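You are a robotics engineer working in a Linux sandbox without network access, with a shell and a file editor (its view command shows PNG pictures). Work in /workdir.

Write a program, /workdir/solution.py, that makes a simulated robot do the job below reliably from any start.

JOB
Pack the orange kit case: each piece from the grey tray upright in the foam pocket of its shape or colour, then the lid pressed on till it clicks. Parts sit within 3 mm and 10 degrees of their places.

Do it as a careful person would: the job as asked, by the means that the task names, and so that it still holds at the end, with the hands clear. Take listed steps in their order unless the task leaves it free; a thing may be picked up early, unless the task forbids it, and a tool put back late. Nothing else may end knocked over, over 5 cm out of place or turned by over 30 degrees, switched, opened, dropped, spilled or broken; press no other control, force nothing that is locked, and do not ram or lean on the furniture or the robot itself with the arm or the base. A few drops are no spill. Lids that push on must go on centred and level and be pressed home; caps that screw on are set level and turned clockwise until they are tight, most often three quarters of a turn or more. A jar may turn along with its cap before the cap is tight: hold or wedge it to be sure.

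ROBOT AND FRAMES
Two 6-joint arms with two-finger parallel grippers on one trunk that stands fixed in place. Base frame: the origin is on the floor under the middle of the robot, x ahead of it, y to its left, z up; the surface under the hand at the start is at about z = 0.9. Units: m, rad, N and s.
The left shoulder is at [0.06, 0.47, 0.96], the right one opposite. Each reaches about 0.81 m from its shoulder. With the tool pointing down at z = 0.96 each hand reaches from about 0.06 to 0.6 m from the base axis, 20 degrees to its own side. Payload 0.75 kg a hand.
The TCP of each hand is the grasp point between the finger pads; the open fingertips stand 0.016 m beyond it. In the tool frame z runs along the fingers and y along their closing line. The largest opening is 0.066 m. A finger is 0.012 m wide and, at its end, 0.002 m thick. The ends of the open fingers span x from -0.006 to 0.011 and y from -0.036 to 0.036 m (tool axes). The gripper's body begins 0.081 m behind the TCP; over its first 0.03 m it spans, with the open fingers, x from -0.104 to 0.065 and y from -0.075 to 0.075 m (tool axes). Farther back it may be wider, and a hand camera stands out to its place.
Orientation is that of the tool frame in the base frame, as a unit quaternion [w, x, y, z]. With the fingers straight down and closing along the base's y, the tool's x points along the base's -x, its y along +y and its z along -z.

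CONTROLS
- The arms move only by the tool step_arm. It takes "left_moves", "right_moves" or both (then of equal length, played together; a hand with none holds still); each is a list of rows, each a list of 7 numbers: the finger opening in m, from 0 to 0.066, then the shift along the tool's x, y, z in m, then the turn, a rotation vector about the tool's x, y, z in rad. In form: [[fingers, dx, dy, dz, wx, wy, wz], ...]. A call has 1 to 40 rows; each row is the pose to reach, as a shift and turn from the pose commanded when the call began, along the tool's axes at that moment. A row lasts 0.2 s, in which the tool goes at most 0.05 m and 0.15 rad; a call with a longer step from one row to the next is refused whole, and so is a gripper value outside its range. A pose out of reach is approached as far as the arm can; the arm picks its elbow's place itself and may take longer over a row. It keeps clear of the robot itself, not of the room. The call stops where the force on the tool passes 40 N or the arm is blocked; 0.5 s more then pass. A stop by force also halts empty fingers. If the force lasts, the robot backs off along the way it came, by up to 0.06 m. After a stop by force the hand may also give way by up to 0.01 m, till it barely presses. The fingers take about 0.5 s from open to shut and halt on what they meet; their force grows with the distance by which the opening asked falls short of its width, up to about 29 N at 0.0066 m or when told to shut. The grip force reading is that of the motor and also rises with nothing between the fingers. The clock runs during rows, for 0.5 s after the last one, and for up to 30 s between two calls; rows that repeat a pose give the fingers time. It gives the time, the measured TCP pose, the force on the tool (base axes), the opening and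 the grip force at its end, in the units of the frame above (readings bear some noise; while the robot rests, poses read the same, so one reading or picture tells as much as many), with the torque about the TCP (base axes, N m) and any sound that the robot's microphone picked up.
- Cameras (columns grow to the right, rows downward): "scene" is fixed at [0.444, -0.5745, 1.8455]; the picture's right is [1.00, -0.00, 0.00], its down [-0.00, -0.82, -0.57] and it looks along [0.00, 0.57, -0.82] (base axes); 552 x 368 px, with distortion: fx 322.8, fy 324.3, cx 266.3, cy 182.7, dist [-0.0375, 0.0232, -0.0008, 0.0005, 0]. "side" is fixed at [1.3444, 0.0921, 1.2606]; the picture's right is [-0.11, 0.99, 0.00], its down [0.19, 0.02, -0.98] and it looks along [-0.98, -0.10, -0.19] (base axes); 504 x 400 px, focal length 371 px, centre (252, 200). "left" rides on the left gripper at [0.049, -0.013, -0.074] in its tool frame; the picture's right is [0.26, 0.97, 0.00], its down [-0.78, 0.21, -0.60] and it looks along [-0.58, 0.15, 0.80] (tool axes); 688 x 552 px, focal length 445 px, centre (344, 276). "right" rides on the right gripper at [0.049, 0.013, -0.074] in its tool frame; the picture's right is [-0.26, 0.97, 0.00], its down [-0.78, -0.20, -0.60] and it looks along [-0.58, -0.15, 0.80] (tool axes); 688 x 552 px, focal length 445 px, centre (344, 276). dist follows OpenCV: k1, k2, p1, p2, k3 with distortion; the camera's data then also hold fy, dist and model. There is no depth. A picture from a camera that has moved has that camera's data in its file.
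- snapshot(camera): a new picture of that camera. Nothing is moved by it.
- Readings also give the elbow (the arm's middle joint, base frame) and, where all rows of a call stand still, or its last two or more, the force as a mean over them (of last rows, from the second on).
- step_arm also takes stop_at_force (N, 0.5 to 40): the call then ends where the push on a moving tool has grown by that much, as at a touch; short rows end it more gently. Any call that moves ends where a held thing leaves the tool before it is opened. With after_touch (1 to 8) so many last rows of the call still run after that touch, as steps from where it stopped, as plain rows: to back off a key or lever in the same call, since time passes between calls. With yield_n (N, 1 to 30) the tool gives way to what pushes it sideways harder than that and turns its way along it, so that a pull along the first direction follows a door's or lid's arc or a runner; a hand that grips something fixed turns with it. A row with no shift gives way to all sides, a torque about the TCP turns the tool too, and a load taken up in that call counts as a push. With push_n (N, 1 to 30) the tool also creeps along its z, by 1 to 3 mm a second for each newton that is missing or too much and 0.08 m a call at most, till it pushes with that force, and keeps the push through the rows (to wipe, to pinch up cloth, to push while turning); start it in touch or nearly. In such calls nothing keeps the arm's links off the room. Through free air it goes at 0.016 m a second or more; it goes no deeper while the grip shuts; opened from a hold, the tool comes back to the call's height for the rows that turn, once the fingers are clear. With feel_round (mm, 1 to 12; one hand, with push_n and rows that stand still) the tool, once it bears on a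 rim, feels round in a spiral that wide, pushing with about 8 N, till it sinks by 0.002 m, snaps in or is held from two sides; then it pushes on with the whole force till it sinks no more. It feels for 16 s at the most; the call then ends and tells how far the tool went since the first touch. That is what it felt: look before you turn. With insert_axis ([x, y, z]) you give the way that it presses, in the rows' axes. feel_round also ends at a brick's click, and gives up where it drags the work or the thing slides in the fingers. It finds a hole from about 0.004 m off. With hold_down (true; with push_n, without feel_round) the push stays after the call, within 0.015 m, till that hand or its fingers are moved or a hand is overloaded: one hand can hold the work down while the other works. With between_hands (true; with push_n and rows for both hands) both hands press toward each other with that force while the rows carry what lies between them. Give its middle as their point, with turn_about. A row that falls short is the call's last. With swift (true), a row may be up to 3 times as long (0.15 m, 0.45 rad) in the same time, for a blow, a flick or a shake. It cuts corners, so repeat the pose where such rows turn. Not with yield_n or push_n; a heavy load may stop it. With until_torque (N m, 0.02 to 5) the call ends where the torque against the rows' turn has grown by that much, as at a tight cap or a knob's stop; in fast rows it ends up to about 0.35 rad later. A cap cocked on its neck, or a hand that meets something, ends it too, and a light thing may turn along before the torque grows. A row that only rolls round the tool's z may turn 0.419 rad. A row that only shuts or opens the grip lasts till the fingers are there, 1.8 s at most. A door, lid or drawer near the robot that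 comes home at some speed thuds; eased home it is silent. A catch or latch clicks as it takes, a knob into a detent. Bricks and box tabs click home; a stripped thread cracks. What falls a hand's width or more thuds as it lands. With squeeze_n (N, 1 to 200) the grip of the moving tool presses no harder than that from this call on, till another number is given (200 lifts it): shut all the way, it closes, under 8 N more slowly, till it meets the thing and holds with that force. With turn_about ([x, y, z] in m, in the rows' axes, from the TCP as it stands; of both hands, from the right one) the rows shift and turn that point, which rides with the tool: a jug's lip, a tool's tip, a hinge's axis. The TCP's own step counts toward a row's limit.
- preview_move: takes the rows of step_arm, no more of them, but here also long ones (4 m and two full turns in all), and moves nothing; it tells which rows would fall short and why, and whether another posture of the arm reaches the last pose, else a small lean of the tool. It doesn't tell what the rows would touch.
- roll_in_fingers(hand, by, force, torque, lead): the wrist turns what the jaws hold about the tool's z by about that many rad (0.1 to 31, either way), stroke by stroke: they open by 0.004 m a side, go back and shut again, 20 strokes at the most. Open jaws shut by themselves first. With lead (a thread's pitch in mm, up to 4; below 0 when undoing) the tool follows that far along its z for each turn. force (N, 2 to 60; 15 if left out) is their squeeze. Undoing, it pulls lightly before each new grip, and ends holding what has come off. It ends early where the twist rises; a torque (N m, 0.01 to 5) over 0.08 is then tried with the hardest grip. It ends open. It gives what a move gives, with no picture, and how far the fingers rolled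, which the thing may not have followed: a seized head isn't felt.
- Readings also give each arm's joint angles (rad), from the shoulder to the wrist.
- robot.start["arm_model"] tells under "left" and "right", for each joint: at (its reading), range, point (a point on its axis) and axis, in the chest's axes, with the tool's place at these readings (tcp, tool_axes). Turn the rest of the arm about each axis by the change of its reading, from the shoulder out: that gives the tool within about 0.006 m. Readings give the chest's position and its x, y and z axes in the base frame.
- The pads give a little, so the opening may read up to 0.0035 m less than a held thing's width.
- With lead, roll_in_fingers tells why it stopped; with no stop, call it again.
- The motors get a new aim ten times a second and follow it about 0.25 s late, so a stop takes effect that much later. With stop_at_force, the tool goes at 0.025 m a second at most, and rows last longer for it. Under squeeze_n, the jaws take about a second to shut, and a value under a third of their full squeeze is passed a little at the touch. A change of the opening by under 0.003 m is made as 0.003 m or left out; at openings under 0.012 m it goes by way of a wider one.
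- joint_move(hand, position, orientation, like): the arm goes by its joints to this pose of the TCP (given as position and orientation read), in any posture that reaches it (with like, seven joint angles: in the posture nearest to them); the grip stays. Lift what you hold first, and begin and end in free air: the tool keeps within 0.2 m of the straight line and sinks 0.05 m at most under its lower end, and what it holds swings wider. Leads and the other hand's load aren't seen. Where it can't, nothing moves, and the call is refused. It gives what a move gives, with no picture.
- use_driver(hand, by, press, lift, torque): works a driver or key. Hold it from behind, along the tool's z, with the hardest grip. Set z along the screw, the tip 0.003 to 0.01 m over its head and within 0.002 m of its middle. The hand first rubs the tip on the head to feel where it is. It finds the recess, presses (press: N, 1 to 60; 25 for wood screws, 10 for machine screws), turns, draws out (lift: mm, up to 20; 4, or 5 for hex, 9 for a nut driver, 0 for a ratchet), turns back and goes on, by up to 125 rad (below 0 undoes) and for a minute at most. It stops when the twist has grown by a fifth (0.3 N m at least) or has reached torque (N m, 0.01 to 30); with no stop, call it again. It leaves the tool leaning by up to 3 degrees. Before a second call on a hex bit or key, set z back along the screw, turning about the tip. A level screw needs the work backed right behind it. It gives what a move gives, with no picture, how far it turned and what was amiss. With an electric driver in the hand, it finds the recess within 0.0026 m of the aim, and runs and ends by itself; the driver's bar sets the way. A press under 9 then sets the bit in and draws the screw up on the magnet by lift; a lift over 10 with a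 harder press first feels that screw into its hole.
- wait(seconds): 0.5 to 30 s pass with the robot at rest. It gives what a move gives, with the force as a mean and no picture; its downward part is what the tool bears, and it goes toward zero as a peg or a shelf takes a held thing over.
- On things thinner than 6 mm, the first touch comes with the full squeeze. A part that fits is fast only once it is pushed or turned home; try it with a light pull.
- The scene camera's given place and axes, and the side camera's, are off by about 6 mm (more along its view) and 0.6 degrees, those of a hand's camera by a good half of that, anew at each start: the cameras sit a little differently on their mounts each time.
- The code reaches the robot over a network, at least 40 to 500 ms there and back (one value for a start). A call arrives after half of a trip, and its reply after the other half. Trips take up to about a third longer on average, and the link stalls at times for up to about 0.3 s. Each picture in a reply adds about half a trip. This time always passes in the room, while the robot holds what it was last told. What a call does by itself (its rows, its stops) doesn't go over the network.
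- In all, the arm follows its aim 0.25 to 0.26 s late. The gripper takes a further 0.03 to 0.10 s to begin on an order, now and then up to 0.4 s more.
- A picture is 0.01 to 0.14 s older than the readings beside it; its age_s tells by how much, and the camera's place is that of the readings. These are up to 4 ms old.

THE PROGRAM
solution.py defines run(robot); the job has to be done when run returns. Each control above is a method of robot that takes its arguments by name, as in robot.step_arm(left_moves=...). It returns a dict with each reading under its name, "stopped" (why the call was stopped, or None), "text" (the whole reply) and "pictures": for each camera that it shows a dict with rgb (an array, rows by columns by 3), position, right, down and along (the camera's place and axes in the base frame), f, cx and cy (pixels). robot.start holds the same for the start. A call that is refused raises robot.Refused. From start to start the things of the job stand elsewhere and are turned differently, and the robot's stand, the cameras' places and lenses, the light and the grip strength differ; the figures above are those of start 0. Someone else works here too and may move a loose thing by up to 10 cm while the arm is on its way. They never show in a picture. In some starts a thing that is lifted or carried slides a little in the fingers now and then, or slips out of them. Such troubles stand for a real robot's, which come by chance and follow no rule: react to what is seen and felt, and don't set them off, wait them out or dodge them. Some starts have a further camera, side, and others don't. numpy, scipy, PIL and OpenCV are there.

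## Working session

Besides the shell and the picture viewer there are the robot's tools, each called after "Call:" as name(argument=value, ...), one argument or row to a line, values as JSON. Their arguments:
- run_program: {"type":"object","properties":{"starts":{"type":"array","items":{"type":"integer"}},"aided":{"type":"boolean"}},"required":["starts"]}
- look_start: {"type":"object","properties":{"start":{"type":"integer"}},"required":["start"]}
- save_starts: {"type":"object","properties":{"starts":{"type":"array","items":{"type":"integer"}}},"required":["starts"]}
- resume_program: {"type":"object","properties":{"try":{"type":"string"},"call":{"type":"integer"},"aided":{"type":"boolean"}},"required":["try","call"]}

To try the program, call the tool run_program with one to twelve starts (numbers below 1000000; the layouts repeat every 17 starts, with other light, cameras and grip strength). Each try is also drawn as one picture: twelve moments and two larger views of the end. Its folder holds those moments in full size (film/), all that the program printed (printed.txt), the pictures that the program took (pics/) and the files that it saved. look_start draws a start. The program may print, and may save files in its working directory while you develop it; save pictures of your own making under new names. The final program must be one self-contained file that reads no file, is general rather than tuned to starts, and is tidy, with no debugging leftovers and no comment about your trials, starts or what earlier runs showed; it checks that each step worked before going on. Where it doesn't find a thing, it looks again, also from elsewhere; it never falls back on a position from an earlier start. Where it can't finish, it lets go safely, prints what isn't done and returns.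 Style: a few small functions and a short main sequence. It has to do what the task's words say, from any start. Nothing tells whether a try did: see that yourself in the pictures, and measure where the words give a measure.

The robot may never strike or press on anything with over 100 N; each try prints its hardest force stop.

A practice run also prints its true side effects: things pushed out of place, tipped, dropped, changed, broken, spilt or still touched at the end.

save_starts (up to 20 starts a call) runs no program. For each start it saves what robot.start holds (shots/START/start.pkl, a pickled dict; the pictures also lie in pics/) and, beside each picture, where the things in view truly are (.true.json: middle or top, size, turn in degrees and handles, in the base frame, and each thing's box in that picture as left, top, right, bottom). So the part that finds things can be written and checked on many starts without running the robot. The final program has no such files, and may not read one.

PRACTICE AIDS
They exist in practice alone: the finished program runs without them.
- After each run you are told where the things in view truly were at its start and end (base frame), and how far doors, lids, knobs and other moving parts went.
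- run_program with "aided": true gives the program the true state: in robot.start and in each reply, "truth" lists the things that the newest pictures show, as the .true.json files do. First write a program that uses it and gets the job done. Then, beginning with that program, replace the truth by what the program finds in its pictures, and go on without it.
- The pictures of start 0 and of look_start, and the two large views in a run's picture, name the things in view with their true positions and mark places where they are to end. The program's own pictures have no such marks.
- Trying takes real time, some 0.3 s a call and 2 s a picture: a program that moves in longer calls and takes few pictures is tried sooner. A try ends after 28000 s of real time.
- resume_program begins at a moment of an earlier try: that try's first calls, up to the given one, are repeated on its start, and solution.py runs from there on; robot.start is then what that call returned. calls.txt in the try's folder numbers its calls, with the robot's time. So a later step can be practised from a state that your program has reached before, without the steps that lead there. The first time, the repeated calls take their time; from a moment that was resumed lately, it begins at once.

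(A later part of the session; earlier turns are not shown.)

```bash
cd /workdir; cp -r src src_042; cd dev; cat build.py; python build.py; wc /workdir/solution.py; sed -n 1,420p /workdir/solution.py
```

```text
"""build.py [dbg]: join the modules into /workdir/solution.py"""
import re,sys
dbg=len(sys.argv)>1
out=[]
for m in 'geo shape things see find arm calib plan bench handle lid task'.split():
    s=open(f'/workdir/src/{m}.py').read()
    s=re.sub(r'^from \w+ import \*\n','\n\n',s)
    if not dbg:
        s=''.join(l for l in s.splitlines(True) if 'DBG' not in l)
    out.append(s)
head=open('/workdir/src/head.txt').read()
s=head+''.join(out)
if dbg:
    s=s.replace('def run(robot):','def main(robot):')+'''

import time, pickle, sys
np.set_printoptions(precision=1, suppress=True, linewidth=170)
_print = print
class Budget(BaseException): pass
class Rec:
    def __init__(s, robot, budget): s.r = robot; s.start = robot.start; s.Refused = robot.Refused; s.n = 0; s.t = 0; s.end = time.time() + budget
    def __getattr__(s, name):
        f = getattr(s.r, name)
        def g(**kw):
            if time.time() > s.end: s.end += 1e5; raise Budget()
            try: r = f(**kw)
            except s.Refused as e: print("DBG REFUSED", name, e); raise
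            s.n += 1; s.t = r.get("time_s", s.t)
            if name != "snapshot":
                if r.get("stopped"): print("DBG STOP", name, r["stopped"])
                for l in r["text"].split("\\n"):
                    if l.startswith("heard"): print("DBG", l)
            return r
        return g
def run(robot):
    global print
    robot = Rec(robot, %s); log = open("log.txt", "w"); t0 = time.time()
    def print(*a):
        _print(robot.n, *a, file=log, flush=True)
        if not a[0].startswith("DBG"): _print(*a)
    try: main(robot)
    except Budget: print("BUDGET OVER")
    _print("calls", robot.n, "real", round(time.time() - t0))
''' % sys.argv[1]
for f in sys.argv[2:]: s+=open(f).read()
open('/workdir/solution.py','w').write(s)
 1576 10122 77500 /workdir/solution.py
"""Pack the orange kit case and press its lid on.

The hand cameras find each thing by fitting its known shape to the edges in their pictures. Both arms are first
calibrated on the case. Each piece is then picked, lowered into its pocket and checked there; last, the lid is hooked
over the foam while the other hand watches, and pressed down until it clicks.
"""
import copy
import re
from collections import namedtuple
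from contextlib import suppress

import cv2
import numpy as np
from numpy.linalg import inv, norm
from scipy.optimize import least_squares
from scipy.spatial.transform import Rotation

MM = 0.001
DEG = np.pi / 180
UP = np.array([0.0, 0.0, 1.0])
TABLE = 0.9


# ---------------------------------------------------------------- poses

def turn(vector):
    return cv2.Rodrigues(np.asarray(vector, float))[0]


def turn_of(R):
    return Rotation.from_matrix(R[:3, :3]).as_rotvec()


def rx(angle):
    return turn([angle, 0, 0])


def ry(angle):
    return turn([0, angle, 0])


def rz(angle):
    return turn([0, 0, angle])


def pose(R=np.eye(3), p=(0, 0, 0)):
    T = np.eye(4)
    T[:3, :3], T[:3, 3] = R, p
    return T


def apply(T, points):
    return points @ T[:3, :3].T + T[:3, 3]


def shifted(T, by):
    return pose(p=by) @ T


def twisted(T, twist, pivot):
    """T turned about the pivot by twist[:3] and shifted by twist[3:], in base axes."""
    R = turn(twist[:3])
    return pose(R, pivot - R @ pivot + twist[3:]) @ T


def twist_between(A, B, pivot):
    """The twist about the pivot that takes A to B."""
    D = B @ inv(A)
    return np.r_[turn_of(D), apply(D, pivot) - pivot]


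def unit(v):
    return v / np.maximum(norm(v, axis=-1, keepdims=True), 1e-12)


def yaw_of(T):
    return np.arctan2(T[1, 0], T[0, 0])


def lean_of(T):
    return np.arccos(np.clip(T[2, 2], -1, 1))


def levelled(T, height=None):
    return pose(rz(yaw_of(T)), [T[0, 3], T[1, 3], T[2, 3] if height is None else height])


# ---------------------------------------------------------------- shapes

COLOURS = ["red", "blue", "green", "yellow", "brass", "orange", "black", "foam", "white", "grey"]


def outline(size, at=(0, 0), inset=0.0):
    """Corners of a circle (one number: its diameter) or of a rectangle, in mm."""
    if np.isscalar(size):
        a = np.arange(32) * np.pi / 16
        return np.c_[np.cos(a), np.sin(a)] * (size / 2 - inset) * 1.003 + at
    return np.array([[1, 1], [-1, 1], [-1, -1], [1, -1]]) * (np.array(size) / 2 - inset) + at


class Solid:
    """A convex prism between two polygons (mm), grown by a bevel; flat ones are mere marks."""

    def __init__(self, colour, foot, top, bevel=0.0):
        self.colour, self.bevel = colour, bevel * MM
        self.foot, self.top = foot * MM, top * MM
        self.flat = np.allclose(foot, top)
        along = np.roll(self.top, -1, 0) - self.top
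        self.cap = unit(np.cross(along[0], along[1]))
        self.sides = unit(np.cross(along, self.cap if self.flat else self.top - self.foot))
        self.normals = np.vstack([self.sides, self.cap, -self.cap])
        self.corners = np.vstack([self.foot, self.top])
        self.offsets = (self.corners @ self.normals.T).max(0) + 0.55 * self.bevel

    def edges(self, spacing):
        """Rows of point, direction, both faces' normals, sharpness, bevel and colour along the edges."""
        rows, n = [], len(self.top)
        for i in range(n):
            side = self.sides[i]
            lines = [(self.top[i], self.top[(i + 1) % n], self.cap, side, True)]
            if not self.flat:
                lines += [(self.foot[i], self.foot[(i + 1) % n], -self.cap, side, True),
                          (self.foot[i], self.top[i], self.sides[i - 1], side, n < 8)]
            for a, b, one, other, sharp in lines:
                count = int(norm(b - a) / spacing + 0.7071) or 1
                rest = [*unit(b - a), *one, *other, -1 if self.flat else sharp, self.bevel, COLOURS.index(self.colour)]
                rows += [[*(a + (b - a) * (k + 0.5) / count), *rest] for k in range(count)]
        return rows


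def prism(colour, size, z0, z1=None, at=(0, 0), bevel=0.0, top=None, axes=np.eye(3)):
    ends = [(size, z0 + bevel), (top or size, z0 if z1 is None else z1 - bevel)]
    foot, head = (np.insert(outline(s, at, bevel), 2, z, axis=1) @ axes.T for s, z in ends)
    return Solid(colour, foot, head, bevel)


class Shape:
    """What a thing looks like: solids in its own frame, whose origin is the middle of its foot."""

    def __init__(self, solids, spacing=1.5):
        self.solids = [s for s in solids if not s.flat]
        self.edges = np.array([row for s in solids for row in s.edges(spacing * MM)])
        self.corners = np.vstack([s.corners for s in self.solids])
        self.centre = (self.corners.min(0) + self.corners.max(0)) / 2
        self.radius = norm(self.corners - self.centre, axis=1).max() + 2 * MM

    def contour(self, eye):
        """Points on the edges that an eye sees, their outward normals, colours, and which are creases."""
        e = self.edges
        ray = unit(e[:, :3] - eye)
        one, other = (ray * e[:, 6:9]).sum(1) < 0, (ray * e[:, 9:12]).sum(1) < 0
        crease = one & other & (e[:, 12] > 0)
        keep = np.where(e[:, 12] < 0, one, (one != other) | crease)
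        e, ray, crease = e[keep], ray[keep], crease[keep]
        middle = unit(e[:, 6:9] * (e[:, 12:13] >= 0) + e[:, 9:12])
        out = unit(np.cross(e[:, 3:6], ray))
        out *= np.where((out * middle).sum(1) < 0, -1, 1)[:, None]
        points = e[:, :3] + e[:, 13:14] * np.where(crease[:, None], middle, out)
        seen = ~self.hides(eye, points)
        return points[seen], out[seen], e[seen, 14].astype(int), crease[seen]

    def hides(self, eye, points, grow=-0.3 * MM):
        """Which points lie behind or inside this shape, seen from the eye."""
        hidden = np.zeros(len(points), bool)
        near = np.flatnonzero(norm(np.cross(unit(points - eye), self.centre - eye), axis=1) < self.radius)
        for solid in self.solids if len(near) else ():
            rate = (points[near] - eye) @ solid.normals.T
            t = (solid.offsets + grow - solid.normals @ eye) / np.where(rate == 0, 1e-12, rate)
            enter, leave = np.where(rate < 0, t, 0).max(1), np.where(rate >= 0, t, 1).min(1)
            hidden[near] |= enter < np.minimum(leave, 1)
        return hidden

    def distance(self, points):
        """How far points in the shape's frame are from it, its solids taken as boxes and cylinders."""
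        nearest = np.full(len(points), np.inf)
        for solid in self.solids:
            low, high = solid.corners.min(0) - solid.bevel, solid.corners.max(0) + solid.bevel
            off = abs(points - (low + high) / 2)
            if len(solid.top) > 4 and solid.cap[2] > 0.9:
                off[:, :2] = norm(off[:, :2], axis=1, keepdims=True) * [1, 0]
            off -= (high - low) / 2
            nearest = np.minimum(nearest, norm(np.maximum(off, 0), axis=1) + np.minimum(off.max(1), 0))
        return nearest


# ---------------------------------------------------------------- the kit (sizes in mm)

FOAM_TOP, POCKET_FLOOR, LID_SEAT = 30, 10, 24
STANDING = np.eye(3)
FALLEN = [ry(lean * DEG) for lean in (90, 70, 110, 45, 22, 180)]
ROLLED = [rx(lean * DEG) for lean in (90, 60, 25)]


class Kind:
    """A sort of thing.

    folds: how often it looks alike in a full turn (24 for round things); rests: how it may lie if not upright;
    marks: patches that give it away, as colour, place and size; grips: yaw, width and place.
    """

    def __init__(self, name, solids, folds, rests, marks, grips=(), spacing=1.5):
        self.name, self.shape, self.folds = name, Shape(solids, spacing), folds
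        self.rests, self.marks, self.grips = rests, marks, grips

    def resting(self, rest, yaw, floor):
        low = min((s.corners @ rest[2]).min() - s.bevel for s in self.shape.solids)
        return pose(rz(yaw) @ rest, [0, 0, floor - low])


def transmitter(name, colour):
    solids = [prism("black", 23, 0, 12.6, bevel=1), prism("grey", 24, 11.6, 25, bevel=0.7),
              prism(colour, 20.8, 24, 46.5, bevel=1.5), prism("black", 11.7, 45.5, 52, bevel=1)]
    return Kind(name, solids, 24, FALLEN, [(colour, (0, 0, 36), 22)], [(0, 21, (0, 0, 36))])


def case_solids():
    def patch(colour, size, x, y):
        return prism(colour, size, FOAM_TOP, at=(x, y))

    half = np.array([[56, -14], [56, 14], [26, 14], [26, 21], [-26, 21], [-26, 14]])
    cross = np.insert(np.vstack([half, -half]) + [-48, 38], 2, FOAM_TOP, axis=1)
    return [prism("orange", (236, 150), 0, LID_SEAT, bevel=1), prism("foam", (228, 142), 23, FOAM_TOP, bevel=0.4),
            patch("black", 35.8, -90, -30), patch("black", 35.8, -42, -30), patch("black", (24, 24), 90, -30),
            patch("red", 34.2, 4, -30), patch("foam", 27.7, 4, -30), patch("red", (40.2, 11.2), 4, -58),
            patch("blue", 34.2, 47, -30), patch("foam", 27.7, 47, -30), patch("blue", (40.2, 11.2), 47, -58),
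            Solid("black", cross, cross), patch("black", (38, 22), 42, 38), patch("black", 30.8, 90, 38)]


def meter_solids():
    def tube(colour, diameter, x0, x1, bevel):
        return prism(colour, diameter, x0, x1, at=(-13, 0), bevel=bevel, axes=ry(90 * DEG))

    return [prism("black", (49.5, 39.5), 0, 46, bevel=1.5), prism("white", (38, 18), 46, at=(0, 4)),
            tube("brass", 22, -42.5, 42.5, 0), tube("blue", 26, 42.5, 55, 1), tube("blue", 26, -55, -42.5, 1)]


CASE = Kind("case", case_solids(), 1, [],
            [("red", (4, -50, 30), 27), ("blue", (47, -50, 30), 27), ("foam", (0, 0, 30), 180)], spacing=2.5)
LID = Kind("lid", [prism("orange", (236, 150), 0, 46, bevel=0.5), prism("black", (89.6, 13.6), 60, 72, bevel=2),
                   *(prism("black", (12, 13.8), 46, 61, at=(x, 0), bevel=0.5) for x in (-39, 39))],
           2, [ry(12 * DEG), rx(18 * DEG)], [("black", (0, 0, 64), 42), ("orange", (0, 0, 40), 200)],
           [(0, 14, (x, 0, 65)) for x in (0, -10, -20)], spacing=3)
METER = Kind("meter", meter_solids(), 2, ROLLED + FALLEN[4:],
             [("blue", (49, 0, 13), 20), ("blue", (-49, 0, 13), 20)], [(0, 40, (0, 0, 35)), (90, 50, (0, 0, 38))])
BATTERY = Kind("battery", [prism("green", (36, 20), 0, 50, bevel=1.5)], 2, ROLLED + FALLEN[:5],
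               [("green", (0, 0, 25), 38)], [(0, 20, (0, 0, 37)), (90, 36, (0, 0, 37))])
BOTTLE = Kind("sealant", [prism("yellow", 29, 0, 35.6, bevel=1), prism("white", 29.4, 9, 26.7),
                          prism("yellow", 28, 35.1, 42, top=16), prism("white", 16, 41, 52, bevel=1)],
              24, FALLEN, [("yellow", (0, 0, 35), 22)], [(0, 29, (0, 0, 29))])
RADIO = Kind("radio", [prism("white", (22, 22), 0, 45, bevel=1.5), prism("black", 8, 44, 53, bevel=1)],
             4, FALLEN, [("black", (0, 0, 49), 9), ("white", (0, 0, 23), 32)], [(0, 22, (0, 0, 35))])
UNION = Kind("union", [prism("brass", 34.2, 0, 14.5, bevel=1), prism("brass", 25.8, 12.5, 16.5, bevel=0.7),
                       prism("brass", 20.6, 14.5, 46, bevel=0.5), prism("black", 15, 46)],
             24, FALLEN, [("brass", (0, 0, 18), 34)], [(0, 21, (0, 0, 35))])
HOT, COLD = transmitter("hot transmitter", "red"), transmitter("cold transmitter", "blue")

POCKETS = [(METER, -48, 38), (BATTERY, 42, 38), (BOTTLE, 90, 38),
           (HOT, 4, -30), (COLD, 47, -30), (RADIO, 90, -30), (UNION, -42, -30), (UNION, -90, -30)]


# ---------------------------------------------------------------- seeing

Match = namedtuple("Match", "T quality count information")


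def step(x, low, high):
    return np.clip((x - low) / (high - low), 0, 1)


def colour_maps(rgb):
    """How well each pixel agrees with each of COLOURS, from 0 to 1; last, with brass and the glints on it."""
    hue, saturation, value = cv2.split(cv2.cvtColor(rgb, cv2.COLOR_RGB2HSV))
    saturation *= value / (value + 12)
    vivid, tinted, pale = step(saturation, 0.3, 0.48), step(saturation, 0.19, 0.34), step(saturation, 0.36, 0.2)

    def near(centre, width):
        return step(abs((hue - centre + 180) % 360 - 180), width + 7, width)

    brass, dull = near(31, 11) * tinted, step(saturation, 0.5, 0.3)
    glints = 0.8 * step(value, 205, 240) * cv2.dilate(brass, np.ones((21, 21)))
    orange = np.maximum(near(19, 8) * vivid, near(31, 13) * tinted * step(value, 215, 240))
    black = np.maximum(dull * step(value, 110, 50), step(value, 65, 40))
    return [near(0, 9) * vivid, near(218, 16) * vivid, near(138, 18) * step(saturation, 0.1, 0.22),
            near(50, 7) * vivid, brass, orange, black, dull * step(value, 130, 85),
            pale * step(value, 70, 120), pale * step(value, 30, 60), np.maximum(brass, glints)]


def balanced(rgb):
    """The picture with the cast of its bright, pale parts taken out."""
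    some = rgb[::4, ::4].reshape(-1, 3)
    high, low = some.max(1), some.min(1)
    pale = some[(high < 252) & (low > 110) & (high - low < 0.2 * high)]
    if len(pale) < 200:
        return rgb
    white = np.median(pale[pale.sum(1) >= np.percentile(pale.sum(1), 60)], axis=0)
    return rgb * (white.mean() / white)


def sample(image, at):
    flat = at.astype(np.float32).reshape(-1, at.shape[-2], 2)
    values = cv2.remap(image, flat, None, cv2.INTER_LINEAR, borderMode=cv2.BORDER_REPLICATE)
    return values.reshape(at.shape[:-1] + image.shape[2:])


class View:
    """One picture, with the camera's pose T and a mask of the pixels that the fingers leave free."""

    def __init__(self, picture):
        self.f, self.centre = picture["f"], np.array([picture["cx"], picture["cy"]]) - 0.5
        axes = np.c_[picture["right"], picture["down"], picture["along"]]
        self.T = pose(Rotation.from_matrix(axes).as_matrix(), picture["position"])
        self.picture, rgb = picture, picture["rgb"]
        if "dist" in picture:
            K = np.array([[self.f, 0, self.centre[0]], [0, self.f, self.centre[1]], [0, 0, 1]])
            lens = K.copy()
            lens[1, 1] = picture.get("fy", self.f)
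            rgb = cv2.undistort(rgb, lens, np.asarray(picture["dist"], float), None, K)
        rgb = balanced(rgb.astype(np.float32))
        self.blurred = {s: cv2.GaussianBlur(rgb, (0, 0), 0.7 * s) for s in (1, 2, 4)}
        self.colours = (255 * np.array(colour_maps(self.blurred[1]))).astype(np.uint8)
        self.free = np.zeros(rgb.shape[:2], np.uint8)
        self.free[3:-3, 3:-3] = 1

    def placed(self, T):
        """The same picture, taken as seen from the camera pose T."""
        view = copy.copy(self)
        view.T = T
        return view

    def pixels(self, points):
        local = apply(inv(self.T), points)
        return local[..., :2] / np.maximum(local[..., 2:], 0.004) * self.f + self.centre

    def point_at(self, pixel, height):
        ray = self.T[:3, :3] @ np.append((pixel - self.centre) / self.f, 1)
        return self.T[:3, 3] + ray * (height - self.T[2, 3]) / min(ray[2], -0.01)

    def is_free(self, pixels):
        inside = np.clip(pixels + 0.5, 0, np.array(self.free.shape[::-1]) - 1).astype(int)
        return self.free[inside[..., 1], inside[..., 0]] > 0

    def cover(self, corners, margin):
        hull = cv2.convexHull(self.pixels(corners).astype(np.int32))
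        cv2.fillConvexPoly(self.free, hull, 0)
        cv2.polylines(self.free, [hull], True, 0, 2 * margin)

    def sees(self, points, others):
        """Which points are in the picture and hidden neither by the fingers nor by other shapes at their poses."""
        seen = self.is_free(self.pixels(points))
        for other, at in others:
            back, grow = inv(at), 2 * MM if other.radius < 0.1 else -0.8 * MM
            seen[seen] = ~other.hides(apply(back, self.T[:3, 3]), apply(back, points[seen]), grow)
        return seen

    def contour(self, shape, T, others=()):
        """The visible edge points of a shape at pose T: places, pixels, pixel normals, colours, creases."""
        points, out, colour, crease = shape.contour(apply(inv(T), self.T[:3, 3]))
        points, normals = apply(T, points), unit((out @ T[:3, :3].T @ self.T[:3, :3])[:, :2])
        seen = self.sees(points, others)
        return points[seen], self.pixels(points[seen]), normals[seen], colour[seen], crease[seen]

    def edge_strength(self, at, normals, colour, crease, scale):
        """The contrast across edges at these pixels, and how well the colours beside them agree."""
        image, across = self.blurred[scale], normals[:, None] * scale
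        change = sample(image, at + 0.7 * across) - sample(image, at - 0.7 * across)
        dark = ((colour == COLOURS.index("black")) | (colour == COLOURS.index("foam"))) & ~crease
        contrast = np.where(dark[:, None], np.maximum(change.sum(-1), 0) / 3 ** 0.5, norm(change, axis=-1))
        layers = self.colours.reshape(-1, self.free.shape[1])
        at, across = np.clip(at, 0, np.array(self.free.shape[::-1]) - 1), normals[:, None] * (1.5 + scale)
        shiny = np.where(colour == COLOURS.index("brass"), len(COLOURS), colour)
        inside, outside = (sample(layers, at + side * across + layer[:, None, None] * [0, len(self.free)]) / 255
                           for side, layer in ((-1, shiny), (1, colour)))
        vivid = (colour < COLOURS.index("black")) & ~crease
        return contrast, inside * (1 - 0.8 * outside * vivid[:, None])


def edge_score(contrast, agreement):
    return contrast / (contrast + 10) * (0.15 + 0.85 * agreement)


def best_shift(view, contour, reach, scale):
    """The shift in the picture, within reach, at which a contour matches best, and its score."""
    _, pixels, normals, colour, crease = (x[::len(contour[0]) // 100 + 1] for x in contour)
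    line = np.arange(-(reach // scale), reach // scale + 1) * scale
    shifts = np.stack(np.meshgrid(line, line), -1).reshape(-1, 2)
    at = pixels[:, None] + shifts
    scores = edge_score(*view.edge_strength(at, normals, colour, crease, scale))
    score = np.where(view.is_free(at), scores, 0.2).mean(0) * (1 - 0.1 * (shifts ** 2).sum(1) / reach ** 2)
    return shifts[score.argmax()], score.max()


def nearest_edges(view, contour, reach, scale):
    """For each contour point: how far along its normal the edge lies, and how sure that is."""
    _, pixels, normals, colour, crease = contour
    line = np.arange(-reach, reach + 0.1, scale / 2)
    at = pixels[:, None] + normals[:, None] * line[:, None]
    contrast, agreement = view.edge_strength(at, normals, colour, crease, scale)
    left, middle, right = contrast[:, :-2], contrast[:, 1:-1], contrast[:, 2:]
    score = edge_score(middle, agreement[:, 1:-1]) * (middle >= left) * (middle > right) * view.is_free(at[:, 1:-1])
    best = np.arange(len(at)), (score * (1 - 0.5 * (line[1:-1] / reach) ** 2)).argmax(1)
    vertex = (right - left)[best] / np.maximum((2 * middle - left - right)[best], 1e-6) / 2
    return line[1:-1][best[1]] + np.clip(vertex, -0.5, 0.5) * scale / 2, score[best]


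def edge_rows(view, contour, pivot, reach, scale):
    """For each contour point: how it moves with a twist, how far it is off, how sure that is, its weight."""
    points, _, normals, _, crease = contour
    if reach > 12:
        offset, sure = normals @ best_shift(view, contour, reach, scale)[0], np.full(len(points), 0.5)
    else:
        offset, sure = nearest_edges(view, contour, reach, scale)
    local = apply(inv(view.T), points)
    slope = np.c_[normals, -(normals * local[:, :2]).sum(1) / local[:, 2]] * view.f / local[:, 2:] @ view.T[:3, :3].T
    return np.c_[np.cross(points - pivot, slope), slope, offset, sure, np.where(crease, 0.3, 1)]


def fit(views, shape, start, spread, others=(), reach=0, pivot=None):
    """Move a shape from a start pose until its edges lie on those in the views.

    spread: how far off the start may be, as a twist about the pivot; reach: the same in pixels.
```

```bash
sed -n 420,860p /workdir/solution.py
```

```text
    spread: how far off the start may be, as a twist about the pivot; reach: the same in pixels.
    """
    pivot = apply(start, shape.centre) if pivot is None else pivot
    twist, T, prior = np.zeros(6), start, np.diag(np.asarray(spread, float) ** -2.0)
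    coarse = [(reach, 2 if reach < 30 else 4)] * (reach > 12) + [(12, 2)] * (reach > 6)
    for width, scale in coarse + [(6, 2), (5, 1), (3.5, 1), (2.5, 1), (2.5, 1)]:
        contours = [(view, view.contour(shape, T, others)) for view in views]
        rows = [edge_rows(view, c, pivot + twist[3:], width, scale) for view, c in contours if len(c[0]) >= 12]
        if not rows:
            return Match(start, 0.0, 0, prior)
        rows = np.vstack(rows)
        J, (offset, sure, worth) = rows[:, :6], rows[:, 6:].T
        change, tolerance = np.zeros(6), 0.35 * width
        for _ in range(4):
            weight = sure * worth / (tolerance ** 2 + (offset - J @ change) ** 2)
            information = J.T * weight @ J + prior
            change = np.linalg.solve(information, J.T * weight @ offset - prior @ twist)
        twist += change
        T = twisted(start, twist, pivot)
    support = sure / (1 + ((offset - J @ change) / 1.5) ** 4)
    return Match(T, np.average(support, weights=worth), len(J), information)


# ---------------------------------------------------------------- spotting

REACH = np.array([[0.15, -0.68], [0.82, 0.68]])


def within(area, points):
    """Which points lie over an area, given by its lowest and its highest x and y."""
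    return ((area[0] < points[..., :2]) & (points[..., :2] < area[1])).all(-1)


def merit(match):
    """A match's quality, raised where it rests on more edge points."""
    return match.quality * match.count ** 0.25


def blobs(view, colour, size, height, area):
    """Middles of the patches of a colour that are about that large at that height; of larger ones, also their halves'."""
    mask = cv2.morphologyEx((view.colours[COLOURS.index(colour)] > 127) * view.free, cv2.MORPH_OPEN, np.ones((2, 2)))
    _, labels, stats, middles = cv2.connectedComponentsWithStats(mask)
    for label, (count, middle) in enumerate(zip(stats[1:, cv2.CC_STAT_AREA], middles[1:]), 1):
        if count > 5 and within(area, point := view.point_at(middle, height)):
            ratio = count ** 0.5 * norm(point - view.T[:3, 3]) / (size * view.f)
            if 0.45 < ratio < 1.6:
                yield middle
            if 1.1 < ratio < 2 and size < 0.1:
                spreads, axes = np.linalg.eigh(np.cov(np.nonzero(labels == label)[::-1]))
                yield from (middle + side * spreads[1] ** 0.5 * axes[:, 1] for side in (-1, 1))


def guesses(view, kind, rest, pixel, place, floor):
    """Poses of a kind in one way of resting, turned all round, that have a place of it at this pixel."""
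    round_and_upright = kind.folds == 24 and rest is STANDING
    span = 360 // kind.folds if rest is STANDING and kind is not METER else 360
    for yaw in [0] if round_and_upright else range(0, span, 10 if kind.shape.radius > 0.1 else 20):
        T = kind.resting(rest, yaw * DEG, floor)
        point = apply(T, place)
        yield shifted(T, view.point_at(pixel, point[2]) - point)


def spot(view, kind, others=(), upright=True, area=REACH):
    """The matches of a kind of thing in a view, the best first: upright on the bench, or else lying anyhow."""
    shape, matches = kind.shape, []
    rests, floor = ([STANDING], TABLE + 0.003 * (shape.radius < 0.1)) if upright else (kind.rests + [STANDING], TABLE + 0.01)
    spread = [0.02, 0.02, 0.2, 0.01, 0.01, 0.002] if upright else [0.25, 0.25, 0.25, 0.015, 0.015, 0.015]
    for colour, place, size in kind.marks:
        for pixel in blobs(view, colour, size * MM, floor + 0.03, area):
            ranked = []
            for T in (T for rest in rests for T in guesses(view, kind, rest, pixel, np.array(place) * MM, floor)):
                contour, away = view.contour(shape, T, others), norm(T[:3, 3] - view.T[:3, 3])
                if len(contour[0]) > 40:
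                    reach = int(np.clip(0.3 * shape.radius * view.f / away, 6, 48))
                    shift, score = best_shift(view, contour, reach, 2 if reach < 18 else 4)
                    centre = apply(T, shape.centre)
                    ranked.append((score, shifted(T, view.point_at(view.pixels(centre) + shift, centre[2]) - centre)))
            for score, T in sorted(ranked, key=lambda r: -r[0])[:3 if upright else 8]:
                if score > 0.2:
                    matches.append(fit([view], shape, T, spread, others, 8))
    return sorted(matches, key=merit, reverse=True)


def is_radio(view, match, others, strict):
    """Whether a match has the radio's plain white side; if strict, it must also be a clear one, with the black knob."""
    body, knob = (Shape([solid]) for solid in RADIO.shape.solids)
    facing = max((match.T @ pose(rz(k * 90 * DEG)) for k in range(4)), key=lambda T: apply(inv(T), view.T[:3, 3])[0])
    side = apply(facing, np.mgrid[11:12, -8:9:2, 3:43:2].reshape(3, -1).T * MM)
    if (seen := view.sees(side, others)).sum() < 30:
        return not strict
    rgb = sample(view.blurred[1], view.pixels(side[seen])[None])[0] + 1
    dull, usual = np.percentile(rgb.min(1), [15, 50])
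    plain = dull > 0.68 * usual and np.median(rgb.min(1) / rgb.max(1)) > (0.88 if strict else 0.76)
    if not (plain and strict):
        return plain
    topped = fit([view], knob, match.T, [1e-4] * 3 + [1e-3] * 3, [(body, match.T)]).quality
    return match.count > 120 and topped > 0.35 and match.quality + topped / 4 > 0.73


def lettered_end_up(view, T):
    """A fallen battery's pose with its lettered end as its top; None if the view shows neither end."""
    face = np.array([[(x, y, 50) for x in range(-13, 14)] for y in range(-5, 6)]) * MM
    poses = [T, T @ pose(rx(np.pi), 50 * MM * UP)]
    for facing, other in (poses, poses[::-1]):
        pixels = view.pixels(apply(facing, face))
        if apply(inv(facing), view.T[:3, 3])[2] - 50 * MM > 0.3 * norm(view.T[:3, 3] - T[:3, 3]) and view.is_free(pixels).all():
            dull, bright = np.percentile(sample(view.blurred[1], pixels)[..., 0], [20, 90])
            return facing if bright - dull > 18 + 0.2 * dull else other
    return None


def bare_table(view, case):
    """Points of bare table on the robot's side of the case, each with the radius that is bare round it."""
    cell = 0.004
    x, y = np.meshgrid(np.arange(-0.26, 0, cell), np.arange(-0.26, 0.26, cell), indexing="ij")
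    points = np.stack([x + case[0, 3], y + case[1, 3], np.full(x.shape, TABLE)], -1)
    pixels = view.pixels(points)
    light = np.log(sample(view.blurred[1], pixels).min(-1) + 10)
    smooth = np.hypot(*np.gradient(light)) < 0.1
    bare = smooth & view.is_free(pixels) & (light > np.percentile(light, 85) - 0.6)
    _, patches = cv2.connectedComponents(np.pad(bare, 1).astype(np.uint8), connectivity=4)
    beside = patches[1:-1, 1:-1][(abs(x + 0.11) < 0.02) & (abs(y) < 0.1)]
    radius = cv2.distanceTransform(np.isin(patches, beside[beside > 0]).astype(np.uint8), cv2.DIST_L2, 5)
    return points[(radius := radius[1:-1, 1:-1]) > 0], radius[radius > 0] * cell


# ---------------------------------------------------------------- the arms

SHOULDERS = {"left": np.array([0.06, 0.47, 0.96]), "right": np.array([0.06, -0.47, 0.96])}
UPPER_ARM, CRANK, FOREARM, HAND = np.hypot(0.06, 0.3), np.arctan2(0.06, 0.3), 0.3, 0.1997
JOINT_LOW = np.array([-2.2, -1.5, 0.42, -2.2, 0.3, -2.95])
JOINT_HIGH = np.array([2.2, 1.19, 2.8, 2.2, 2.05, 2.95])
STIFFNESS = np.array([240, 240, 240, 55, 55, 55])  # N m per rad
FRICTION = np.array([4, 0, 0, 2, 1.5, 4.5]) * 1e-3  # rad
SAG, DRAG = np.array([[0, 42, 28, 20, 30, 0], [0, 24, 20, 0, 0, 0]]) * 1e-3  # rad per m of lever
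OPEN, FINGERTIP = 0.066, np.array([0.003, 0, 0.016])
CLEAR = TABLE + 0.09


def forward(q):
    """The tool's pose from the shoulder at these six joint angles."""
    upper = rz(q[0]) @ ry(q[1])
    fore = upper @ ry(q[2] - np.pi / 2)
    R = fore @ rx(q[3]) @ ry(q[4]) @ rx(q[5]) @ ry(np.pi / 2)
    return pose(R, upper @ [0.06, 0, 0.3] + FOREARM * fore[:, 0] + HAND * R[:, 2])


def inverse(T):
    """The joint angles for one or many poses from the shoulder; the elbow is straight where they are too far."""
    wrist = T[..., :3, 3] - HAND * T[..., :3, 2]
    swing, out = np.arctan2(wrist[..., 1], wrist[..., 0]), norm(wrist[..., :2], axis=-1)
    bend = np.arccos(np.clip(((wrist ** 2).sum(-1) - UPPER_ARM ** 2 - FOREARM ** 2) / (2 * UPPER_ARM * FOREARM), -1, 1))
    lift = np.arctan2(out, wrist[..., 2]) - np.arctan2(FOREARM * np.sin(bend), UPPER_ARM + FOREARM * np.cos(bend))
    fore = Rotation.from_euler("ZY", np.c_[np.ravel(swing), np.ravel(lift + bend - np.pi / 2)])
    M = fore.inv().as_matrix().reshape(T[..., :3, :3].shape) @ T[..., :3, :3] @ ry(-np.pi / 2)
    return np.stack([swing, lift - CRANK, bend + CRANK, np.arctan2(M[..., 1, 0], -M[..., 2, 0]),
                     np.arccos(np.clip(M[..., 0, 0], -1, 1)), np.arctan2(M[..., 0, 1], M[..., 0, 2])], -1)


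def levers(q):
    """How fast the tool sinks with each joint's angle."""
    return np.array([(forward(q) - forward(q + 1e-4 * joint))[2, 3] / 1e-4 for joint in np.eye(6)])


def slack(q):
    return np.minimum(q - JOINT_LOW, JOINT_HIGH - q).min(-1)


def pointing(yaw, tilt, roll=0):
    """The tool's axes with the fingers down, then tilted away toward the yaw (all in degrees)."""
    return rz(yaw * DEG) @ ry(-tilt * DEG) @ np.diag([-1.0, 1, -1]) @ rz(roll * DEG)


def between(A, B, stride, swing):
    """Poses from A to B on a straight line, no farther apart than a stride and a swing."""
    shift, rotation = (B - A)[:3, 3], turn_of(inv(A) @ B)
    count = int(max(norm(shift) / stride, norm(rotation) / swing)) + 1
    return [pose(A[:3, :3] @ turn(rotation * s), A[:3, 3] + shift * s) for s in np.linspace(0, 1, count + 1)]


def finger_section(opening, side, z):
    """The four corners of a finger (mm) at a place along the tool's z."""
    stations = [-81, -50, -42, -36, -30, 16]
    x0, x1, thick = (np.interp(z, stations, x) for x in
                     ([-19, -15, -13.5, -12.3, -11.1, -1.7], [28, 30, 27, 20, 18.4, 8.3], [36, 30, 30, 21, 18.8, 0.8]))
    y0, y1 = sorted([side * opening / 2 / MM, side * (opening / 2 / MM + thick)])
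    return np.array([[x1, y1, z], [x0, y1, z], [x0, y0, z], [x1, y0, z]])


def gripper_points(opening):
    """Points on the gripper's outside, in the tool's frame; the fingertips come first."""
    sections = [finger_section(opening, side, z) for z in (16, 8, 0, -8, -16, -24, -33, -42, -54, -68) for side in (1, -1)]
    fingers = sections + [(corners[:2] + corners[:1:-1]) / 2 for corners in sections[8:]]
    rail = [(x, y, z) for x in (-25, 30) for y in range(-75, 76, 25) for z in (-81, -111)]
    ends = [(x, y, z) for x, z in ((50, -66), (65, -78), (65, -105), (-55, -81), (-80, -83), (-104, -98), (-104, -130))
            for y in (-26, -9, 9, 26)]
    wrist = [(x, y, z) for x in (-35, 35) for y in (-35, 35) for z in (-150, -200)]
    return np.vstack(fingers + [rail, ends, wrist]) * MM


def finger_shape(opening):
    shape = Shape([Solid("black", finger_section(opening, s, -30), finger_section(opening, s, 16)) for s in (1, -1)], 1)
    shape.edges = shape.edges[shape.edges[:, 2] > -29 * MM]
    return shape


class Arm:
    """One arm. It takes and gives true poses, and makes up for its joints' errors, sag and friction."""

    def __init__(self, robot, side):
        self.robot, self.side, self.shoulder = robot, side, SHOULDERS[side]
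        self.errors = np.zeros(15)  # joint offsets, the shoulder's shift, the camera's twist on its mount
        self.trim = np.zeros(6)
        self.opening, self.thing, self.held = OPEN, None, None  # what the hand holds, and its pose in the tool's frame
        self.view, self.clicked = None, False
        self.note(robot.start, lost=True)
        self.mount = inv(shifted(forward(self.q), self.shoulder)) @ View(robot.start["pictures"][side]).T
        self.mount_readings = [np.zeros(6)]
        self.home = shifted(pose(rz(0.5 * np.sign(self.shoulder[1]))) @ pose(pointing(0, 0), [0.22, 0, 0.17]), self.shoulder)

    def note(self, reply, lost=False):
        w, x, y, z = reply[self.side + "_orientation"]
        self.q = inverse(pose(Rotation.from_quat([x, y, z, w]).as_matrix(), reply[self.side + "_position"] - self.shoulder))
        self.width, self.force = reply[self.side + "_gripper_width"], np.array(reply[self.side + "_ft_force"])
        self.reply = reply
        if self.thing:
            self.thing.T = self.tool @ self.held
        self.clicked |= bool(re.search("heard:.*(snap|click)", reply["text"]))
        if lost or reply.get("stopped"):
            self.aim, self.lost = self.aim_for(self.q), True

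    def aim_for(self, q, way=0, force=0):
        """The pose to command so that the joints, turning that way, end at q and the tool bears down with a force."""
        lever = levers(q)
        return forward(q + self.trim + lever * (force / STIFFNESS - SAG) + way * (FRICTION + DRAG * abs(lever)))

    def tool_at(self, q):
        return shifted(forward(q + self.errors[:6]), self.shoulder + self.errors[6:9])

    def joints_for(self, T):
        return inverse(shifted(T, -self.shoulder - self.errors[6:9])) - self.errors[:6]

    @property
    def tool(self):
        return self.tool_at(self.q)

    @property
    def camera(self):
        """The camera's true pose in the tool's frame."""
        return twisted(self.mount, self.errors[9:], FINGERTIP)

    def snapshot(self):
        self.view = view = View(self.robot.snapshot(camera=self.side)["pictures"][self.side])
        read = shifted(view.T, -self.shoulder)
        self.mount_readings.append(twist_between(self.mount, inv(forward(self.q)) @ read, FINGERTIP))
        mount = twisted(self.mount, np.median(self.mount_readings, axis=0), FINGERTIP)
        self.q = view.q = inverse(read @ inv(mount))
        view.T = self.camera
        for side in (1, -1):
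            for ends in ((16, -36), (-38, -68)):
                view.cover(np.vstack([finger_section(self.width, side, z) for z in ends]) * MM, 9)
        view.T = self.tool @ self.camera
        return view

    def play(self, aims, **options):
        """Command these poses one after the other; False if the robot stopped short."""
        aims = [T for A, B in zip([self.aim] + aims, aims) for T in between(A, B, 0.045, 0.14)[1:]]
        while aims:
            steps = [inv(self.aim) @ T for T in aims[:40]]
            count = next((k for k, D in enumerate(steps) if norm(turn_of(D)) > 2.8), len(steps))
            rows = [[float(x) for x in (self.opening, *D[:3, 3], *turn_of(D))] for D in steps[:count]]
            self.aim, aims = aims[count - 1], aims[count:]
            self.note(self.robot.step_arm(**{self.side + "_moves": rows}, **options))
            if self.reply["stopped"]:
                return False
        return True

    def drive(self, legs, free=True, **options):
        """Follow legs of joint angles, leading each moving joint by its friction; learn from the miss in free air."""
        aims = []
        for leg in legs:
            for k, q in enumerate(leg):
                change = leg[min(k + 3, len(leg) - 1)] - leg[max(k - 3, 0)]
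                aims.append(self.aim_for(q, np.sign(change) * (abs(change) > 0.0012)))
            aims.append(aims[-1])
        if (done := self.play(aims, **options)) and free:
            near = self.miss(self.tool_at(legs[-1][-1])) < 12 * MM
            self.trim = near * np.clip(self.trim + 0.5 * (legs[-1][-1] - self.q), -0.03, 0.03)
        return done

    def leg(self, A, B, stride=0.03):
        return self.joints_for(np.array(between(A, B, stride, 0.1)))

    def move(self, T, stride=0.02, **options):
        """Go to a pose on a straight line."""
        return self.drive([self.leg(self.tool, T, stride)], **options)

    def miss(self, T, point=FINGERTIP):
        """How far the arm is from a pose, at one or more points of the tool; a degree counts as half a millimetre."""
        return max(norm(apply(self.tool, point) - apply(T, point), axis=-1).max(), norm(turn_of(inv(T) @ self.tool)) / DEG * 0.5 * MM)

    def settle(self, T, within, point=FINGERTIP, tries=5):
        for _ in range(tries):
            if self.miss(T, point) < within or not self.move(T) or self.miss(T) > 12 * MM:
                break
        return self.miss(T, point) < 2 * within

    def lowest(self, T):
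        load = [apply(self.held, self.thing.kind.shape.corners)] if self.thing else []
        return (np.vstack([gripper_points(self.opening)] + load) @ T[..., 2, :3].T).min(0) + T[..., 2, 3]

    def raised(self, T):
        """The pose lifted clear of all things, and drawn in as far as that needs."""
        T = shifted(T, UP * max(CLEAR - self.lowest(T), 0))
        while self.joints_for(T)[2] < JOINT_LOW[2]:
            T = shifted(T, 0.004 * unit((self.shoulder - T[:3, 3]) * [1, 1, 0]))
        return T

    def find_aim(self):
        """Make the commanded pose a known one again, after a stop or a call that chose its own way."""
        x, y, z, w = Rotation.from_matrix(self.aim[:3, :3]).as_quat().tolist()
        like = np.insert(inverse(self.aim) * ([-1, 1, 1, -1, 1, -1] if self.side == "left" else 1), 2, 0)
        with suppress(self.robot.Refused):
            self.note(self.robot.joint_move(hand=self.side, position=(self.aim[:3, 3] + self.shoulder).tolist(),
                                            orientation=[w, x, y, z], like=like.tolist()))
            self.lost = False

    def travel(self, T):
        """Go to a pose by way of free air: up, over and down."""
        if self.lost:
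            self.move(self.raised(shifted(self.tool, 0.01 * UP)), free=False)
            self.find_aim()
        start, end = self.raised(self.tool), self.raised(T)
        a, b = self.joints_for(start), self.joints_for(end)
        count = int(max(norm(turn_of(inv(start) @ end)) / 0.12, abs(b - a)[:3].max() / 0.06, norm(b - a) / 0.16)) + 2
        over = self.joints_for(np.array([self.raised(self.tool_at(q)) for q in np.linspace(a, b, count)]))
        up, down = self.leg(self.tool, start, 0.025), self.leg(end, T, 0.025)
        return self.drive([leg for leg in (up, over, down) if leg is over or norm(leg[-1] - leg[0]) > 0.004])

    def park(self):
        for _ in range(3):
            if self.miss(self.raised(self.home)) > 0.03:
                self.travel(self.raised(self.home))

    def grip(self, opening):
        self.opening, self.thing = min(opening, OPEN), None
        self.play([self.aim])

    def hold(self, thing, held):
        self.thing, self.held, thing.T = thing, held, self.tool @ held

    def viewpoints(self, target, distance, floor=CLEAR):
        """Tool poses in reach, with their joint angles, at which the camera has the target between the fingers."""
        bearing = np.arctan2(*(target - self.shoulder)[1::-1]) / DEG
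        place = apply(self.camera, distance * unit(np.array([0, -0.26, 1])))
        poses = np.array([pose(R, target - R @ place) for R in (
            pointing(bearing + yaw, tilt, roll) for yaw in (-60, -30, 0, 30, 60) for tilt in (-25, -10, 5, 20, 35, 50)
            for roll in (-150, -100, -60, -25, 0, 25, 60, 100, 150))])
        q, steepness = self.joints_for(poses), unit(poses[:, :3, :3] @ (self.camera[:3, 3] - place))[:, 2]
        good = (slack(q) > 0.04) & (self.lowest(poses) > floor) & (steepness > 0.55)
        return poses[good], q[good]


# ---------------------------------------------------------------- calibration

ERROR_SPREAD = np.array([0.03] * 6 + [0.005] * 3 + [0.006] * 3 + [0.003] * 3)


def finger_shift(arm, views):
    """How far the camera sits off its mount, from where it sees the open fingers."""
    blend = np.mean([view.picture["rgb"] for view in views], axis=0)
    view = View({**views[0].picture, "rgb": blend}).placed(arm.mount)
    matches = [fit([view], finger_shape(OPEN), pose(p=[0, 0, z]), [1e-4] * 3 + [0.004] * 3, reach=44)
               for z in (-0.008, -0.004, 0, 0.004, 0.008)]
    return -max(matches, key=lambda m: m.quality).T[:3, 3]


def solve_errors(arm, sights, case, case_spread, shift=None):
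    """Set the arm's errors, and give the case's pose, so that all sights of the case agree; also their scatter."""
    middle, spread = np.zeros(15), ERROR_SPREAD.copy()
    if shift is not None:
        middle[12:], spread[12:] = shift, 0.6 * MM

    def misses(x):
        arm.errors = middle + x[:15] * spread
        at = twisted(case, np.array([0, 0, 4 * x[15], x[16], x[17], 0]) * case_spread, case[:3, 3])
        return at, np.ravel([weight @ twist_between(at, arm.tool_at(q) @ arm.camera @ seen, at[:3, 3])
                             for q, seen, weight in sights])

    at, left = misses(least_squares(lambda x: np.r_[misses(x)[1], x], np.zeros(18)).x)
    return at, np.sqrt(np.mean(left ** 2))


def sight_case(view, case, sure):
    """The case in a view from an arm whose errors are not yet known."""
    loose = [0.04] * 3 + [0.01] * 3
    match = fit([view], CASE.shape, case, loose, reach=20 if sure else 60, pivot=view.T[:3, 3])
    if match.quality < 0.55:
        match = max([match] + spot(view, CASE), key=lambda m: m.quality)
    return fit([view], CASE.shape, match.T, loose, reach=12)


def calibrate(arm, case, case_spread):
    """Look at the case in very different postures and work out the arm's errors. Gives the case's pose, or None."""
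    poses, joints = (np.concatenate(x) for x in zip(*(
        arm.viewpoints(apply(case, CASE.shape.centre), distance, CLEAR + 0.04) for distance in (0.24, 0.32))))
    chosen = [norm(joints - np.median(joints, axis=0), axis=1).argmin()]
    while len(chosen) < 6:
        chosen.append(norm((joints[:, None] - joints[chosen]) * [3, 2, 2, 1, 2, 0.7], axis=2).min(1).argmax())
    sights, views, at = [], [], case
    while chosen:
        chosen.sort(key=lambda k: -norm(joints[k] - arm.q))
        arm.travel(poses[chosen.pop()])
        views.append(view := arm.snapshot())
        match = sight_case(view, at, len(sights) > 2)
        if match.quality > 0.55 and match.count > 120:
            scatter = inv(match.information) + np.diag([0.0007] * 3 + [0.0002] * 3) ** 2
            sights.append((view.q, inv(view.T) @ match.T, np.linalg.cholesky(inv(scatter)).T))
            at, _ = solve_errors(arm, sights, case, case_spread)
    if len(sights) < 4:
        return None
    at, scatter = solve_errors(arm, sights, case, case_spread, finger_shift(arm, views))
    return at if scatter < 2.5 else None


# ---------------------------------------------------------------- planning

Grasp = namedtuple("Grasp", "T width cost")  # T: the tool's pose in the thing's frame
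Hop = namedtuple("Hop", "arm pick place width last cost")
PLAY = 0.007


def grasps(kind):
    """The ways to hold a kind of thing: by its grips at any slant or, for a fallen piece, end to end."""
    slants = range(-20, 70, 5) if kind is LID else range(-135, 136, 5)
    holds = [(pointing(yaw, slant), width, np.array(place), 0.2 * (slant < 0) + abs(place[0]) / 15)
             for yaw, width, place in kind.grips for slant in slants]
    if kind is not LID:
        length = 2 * kind.shape.centre[2] / MM
        holds += [(rx(side * DEG) @ pointing(0, slant), length, length / 2 * UP, 6)
                  for side in (90, -90) for slant in range(0, 360 // kind.folds, 5)]
```

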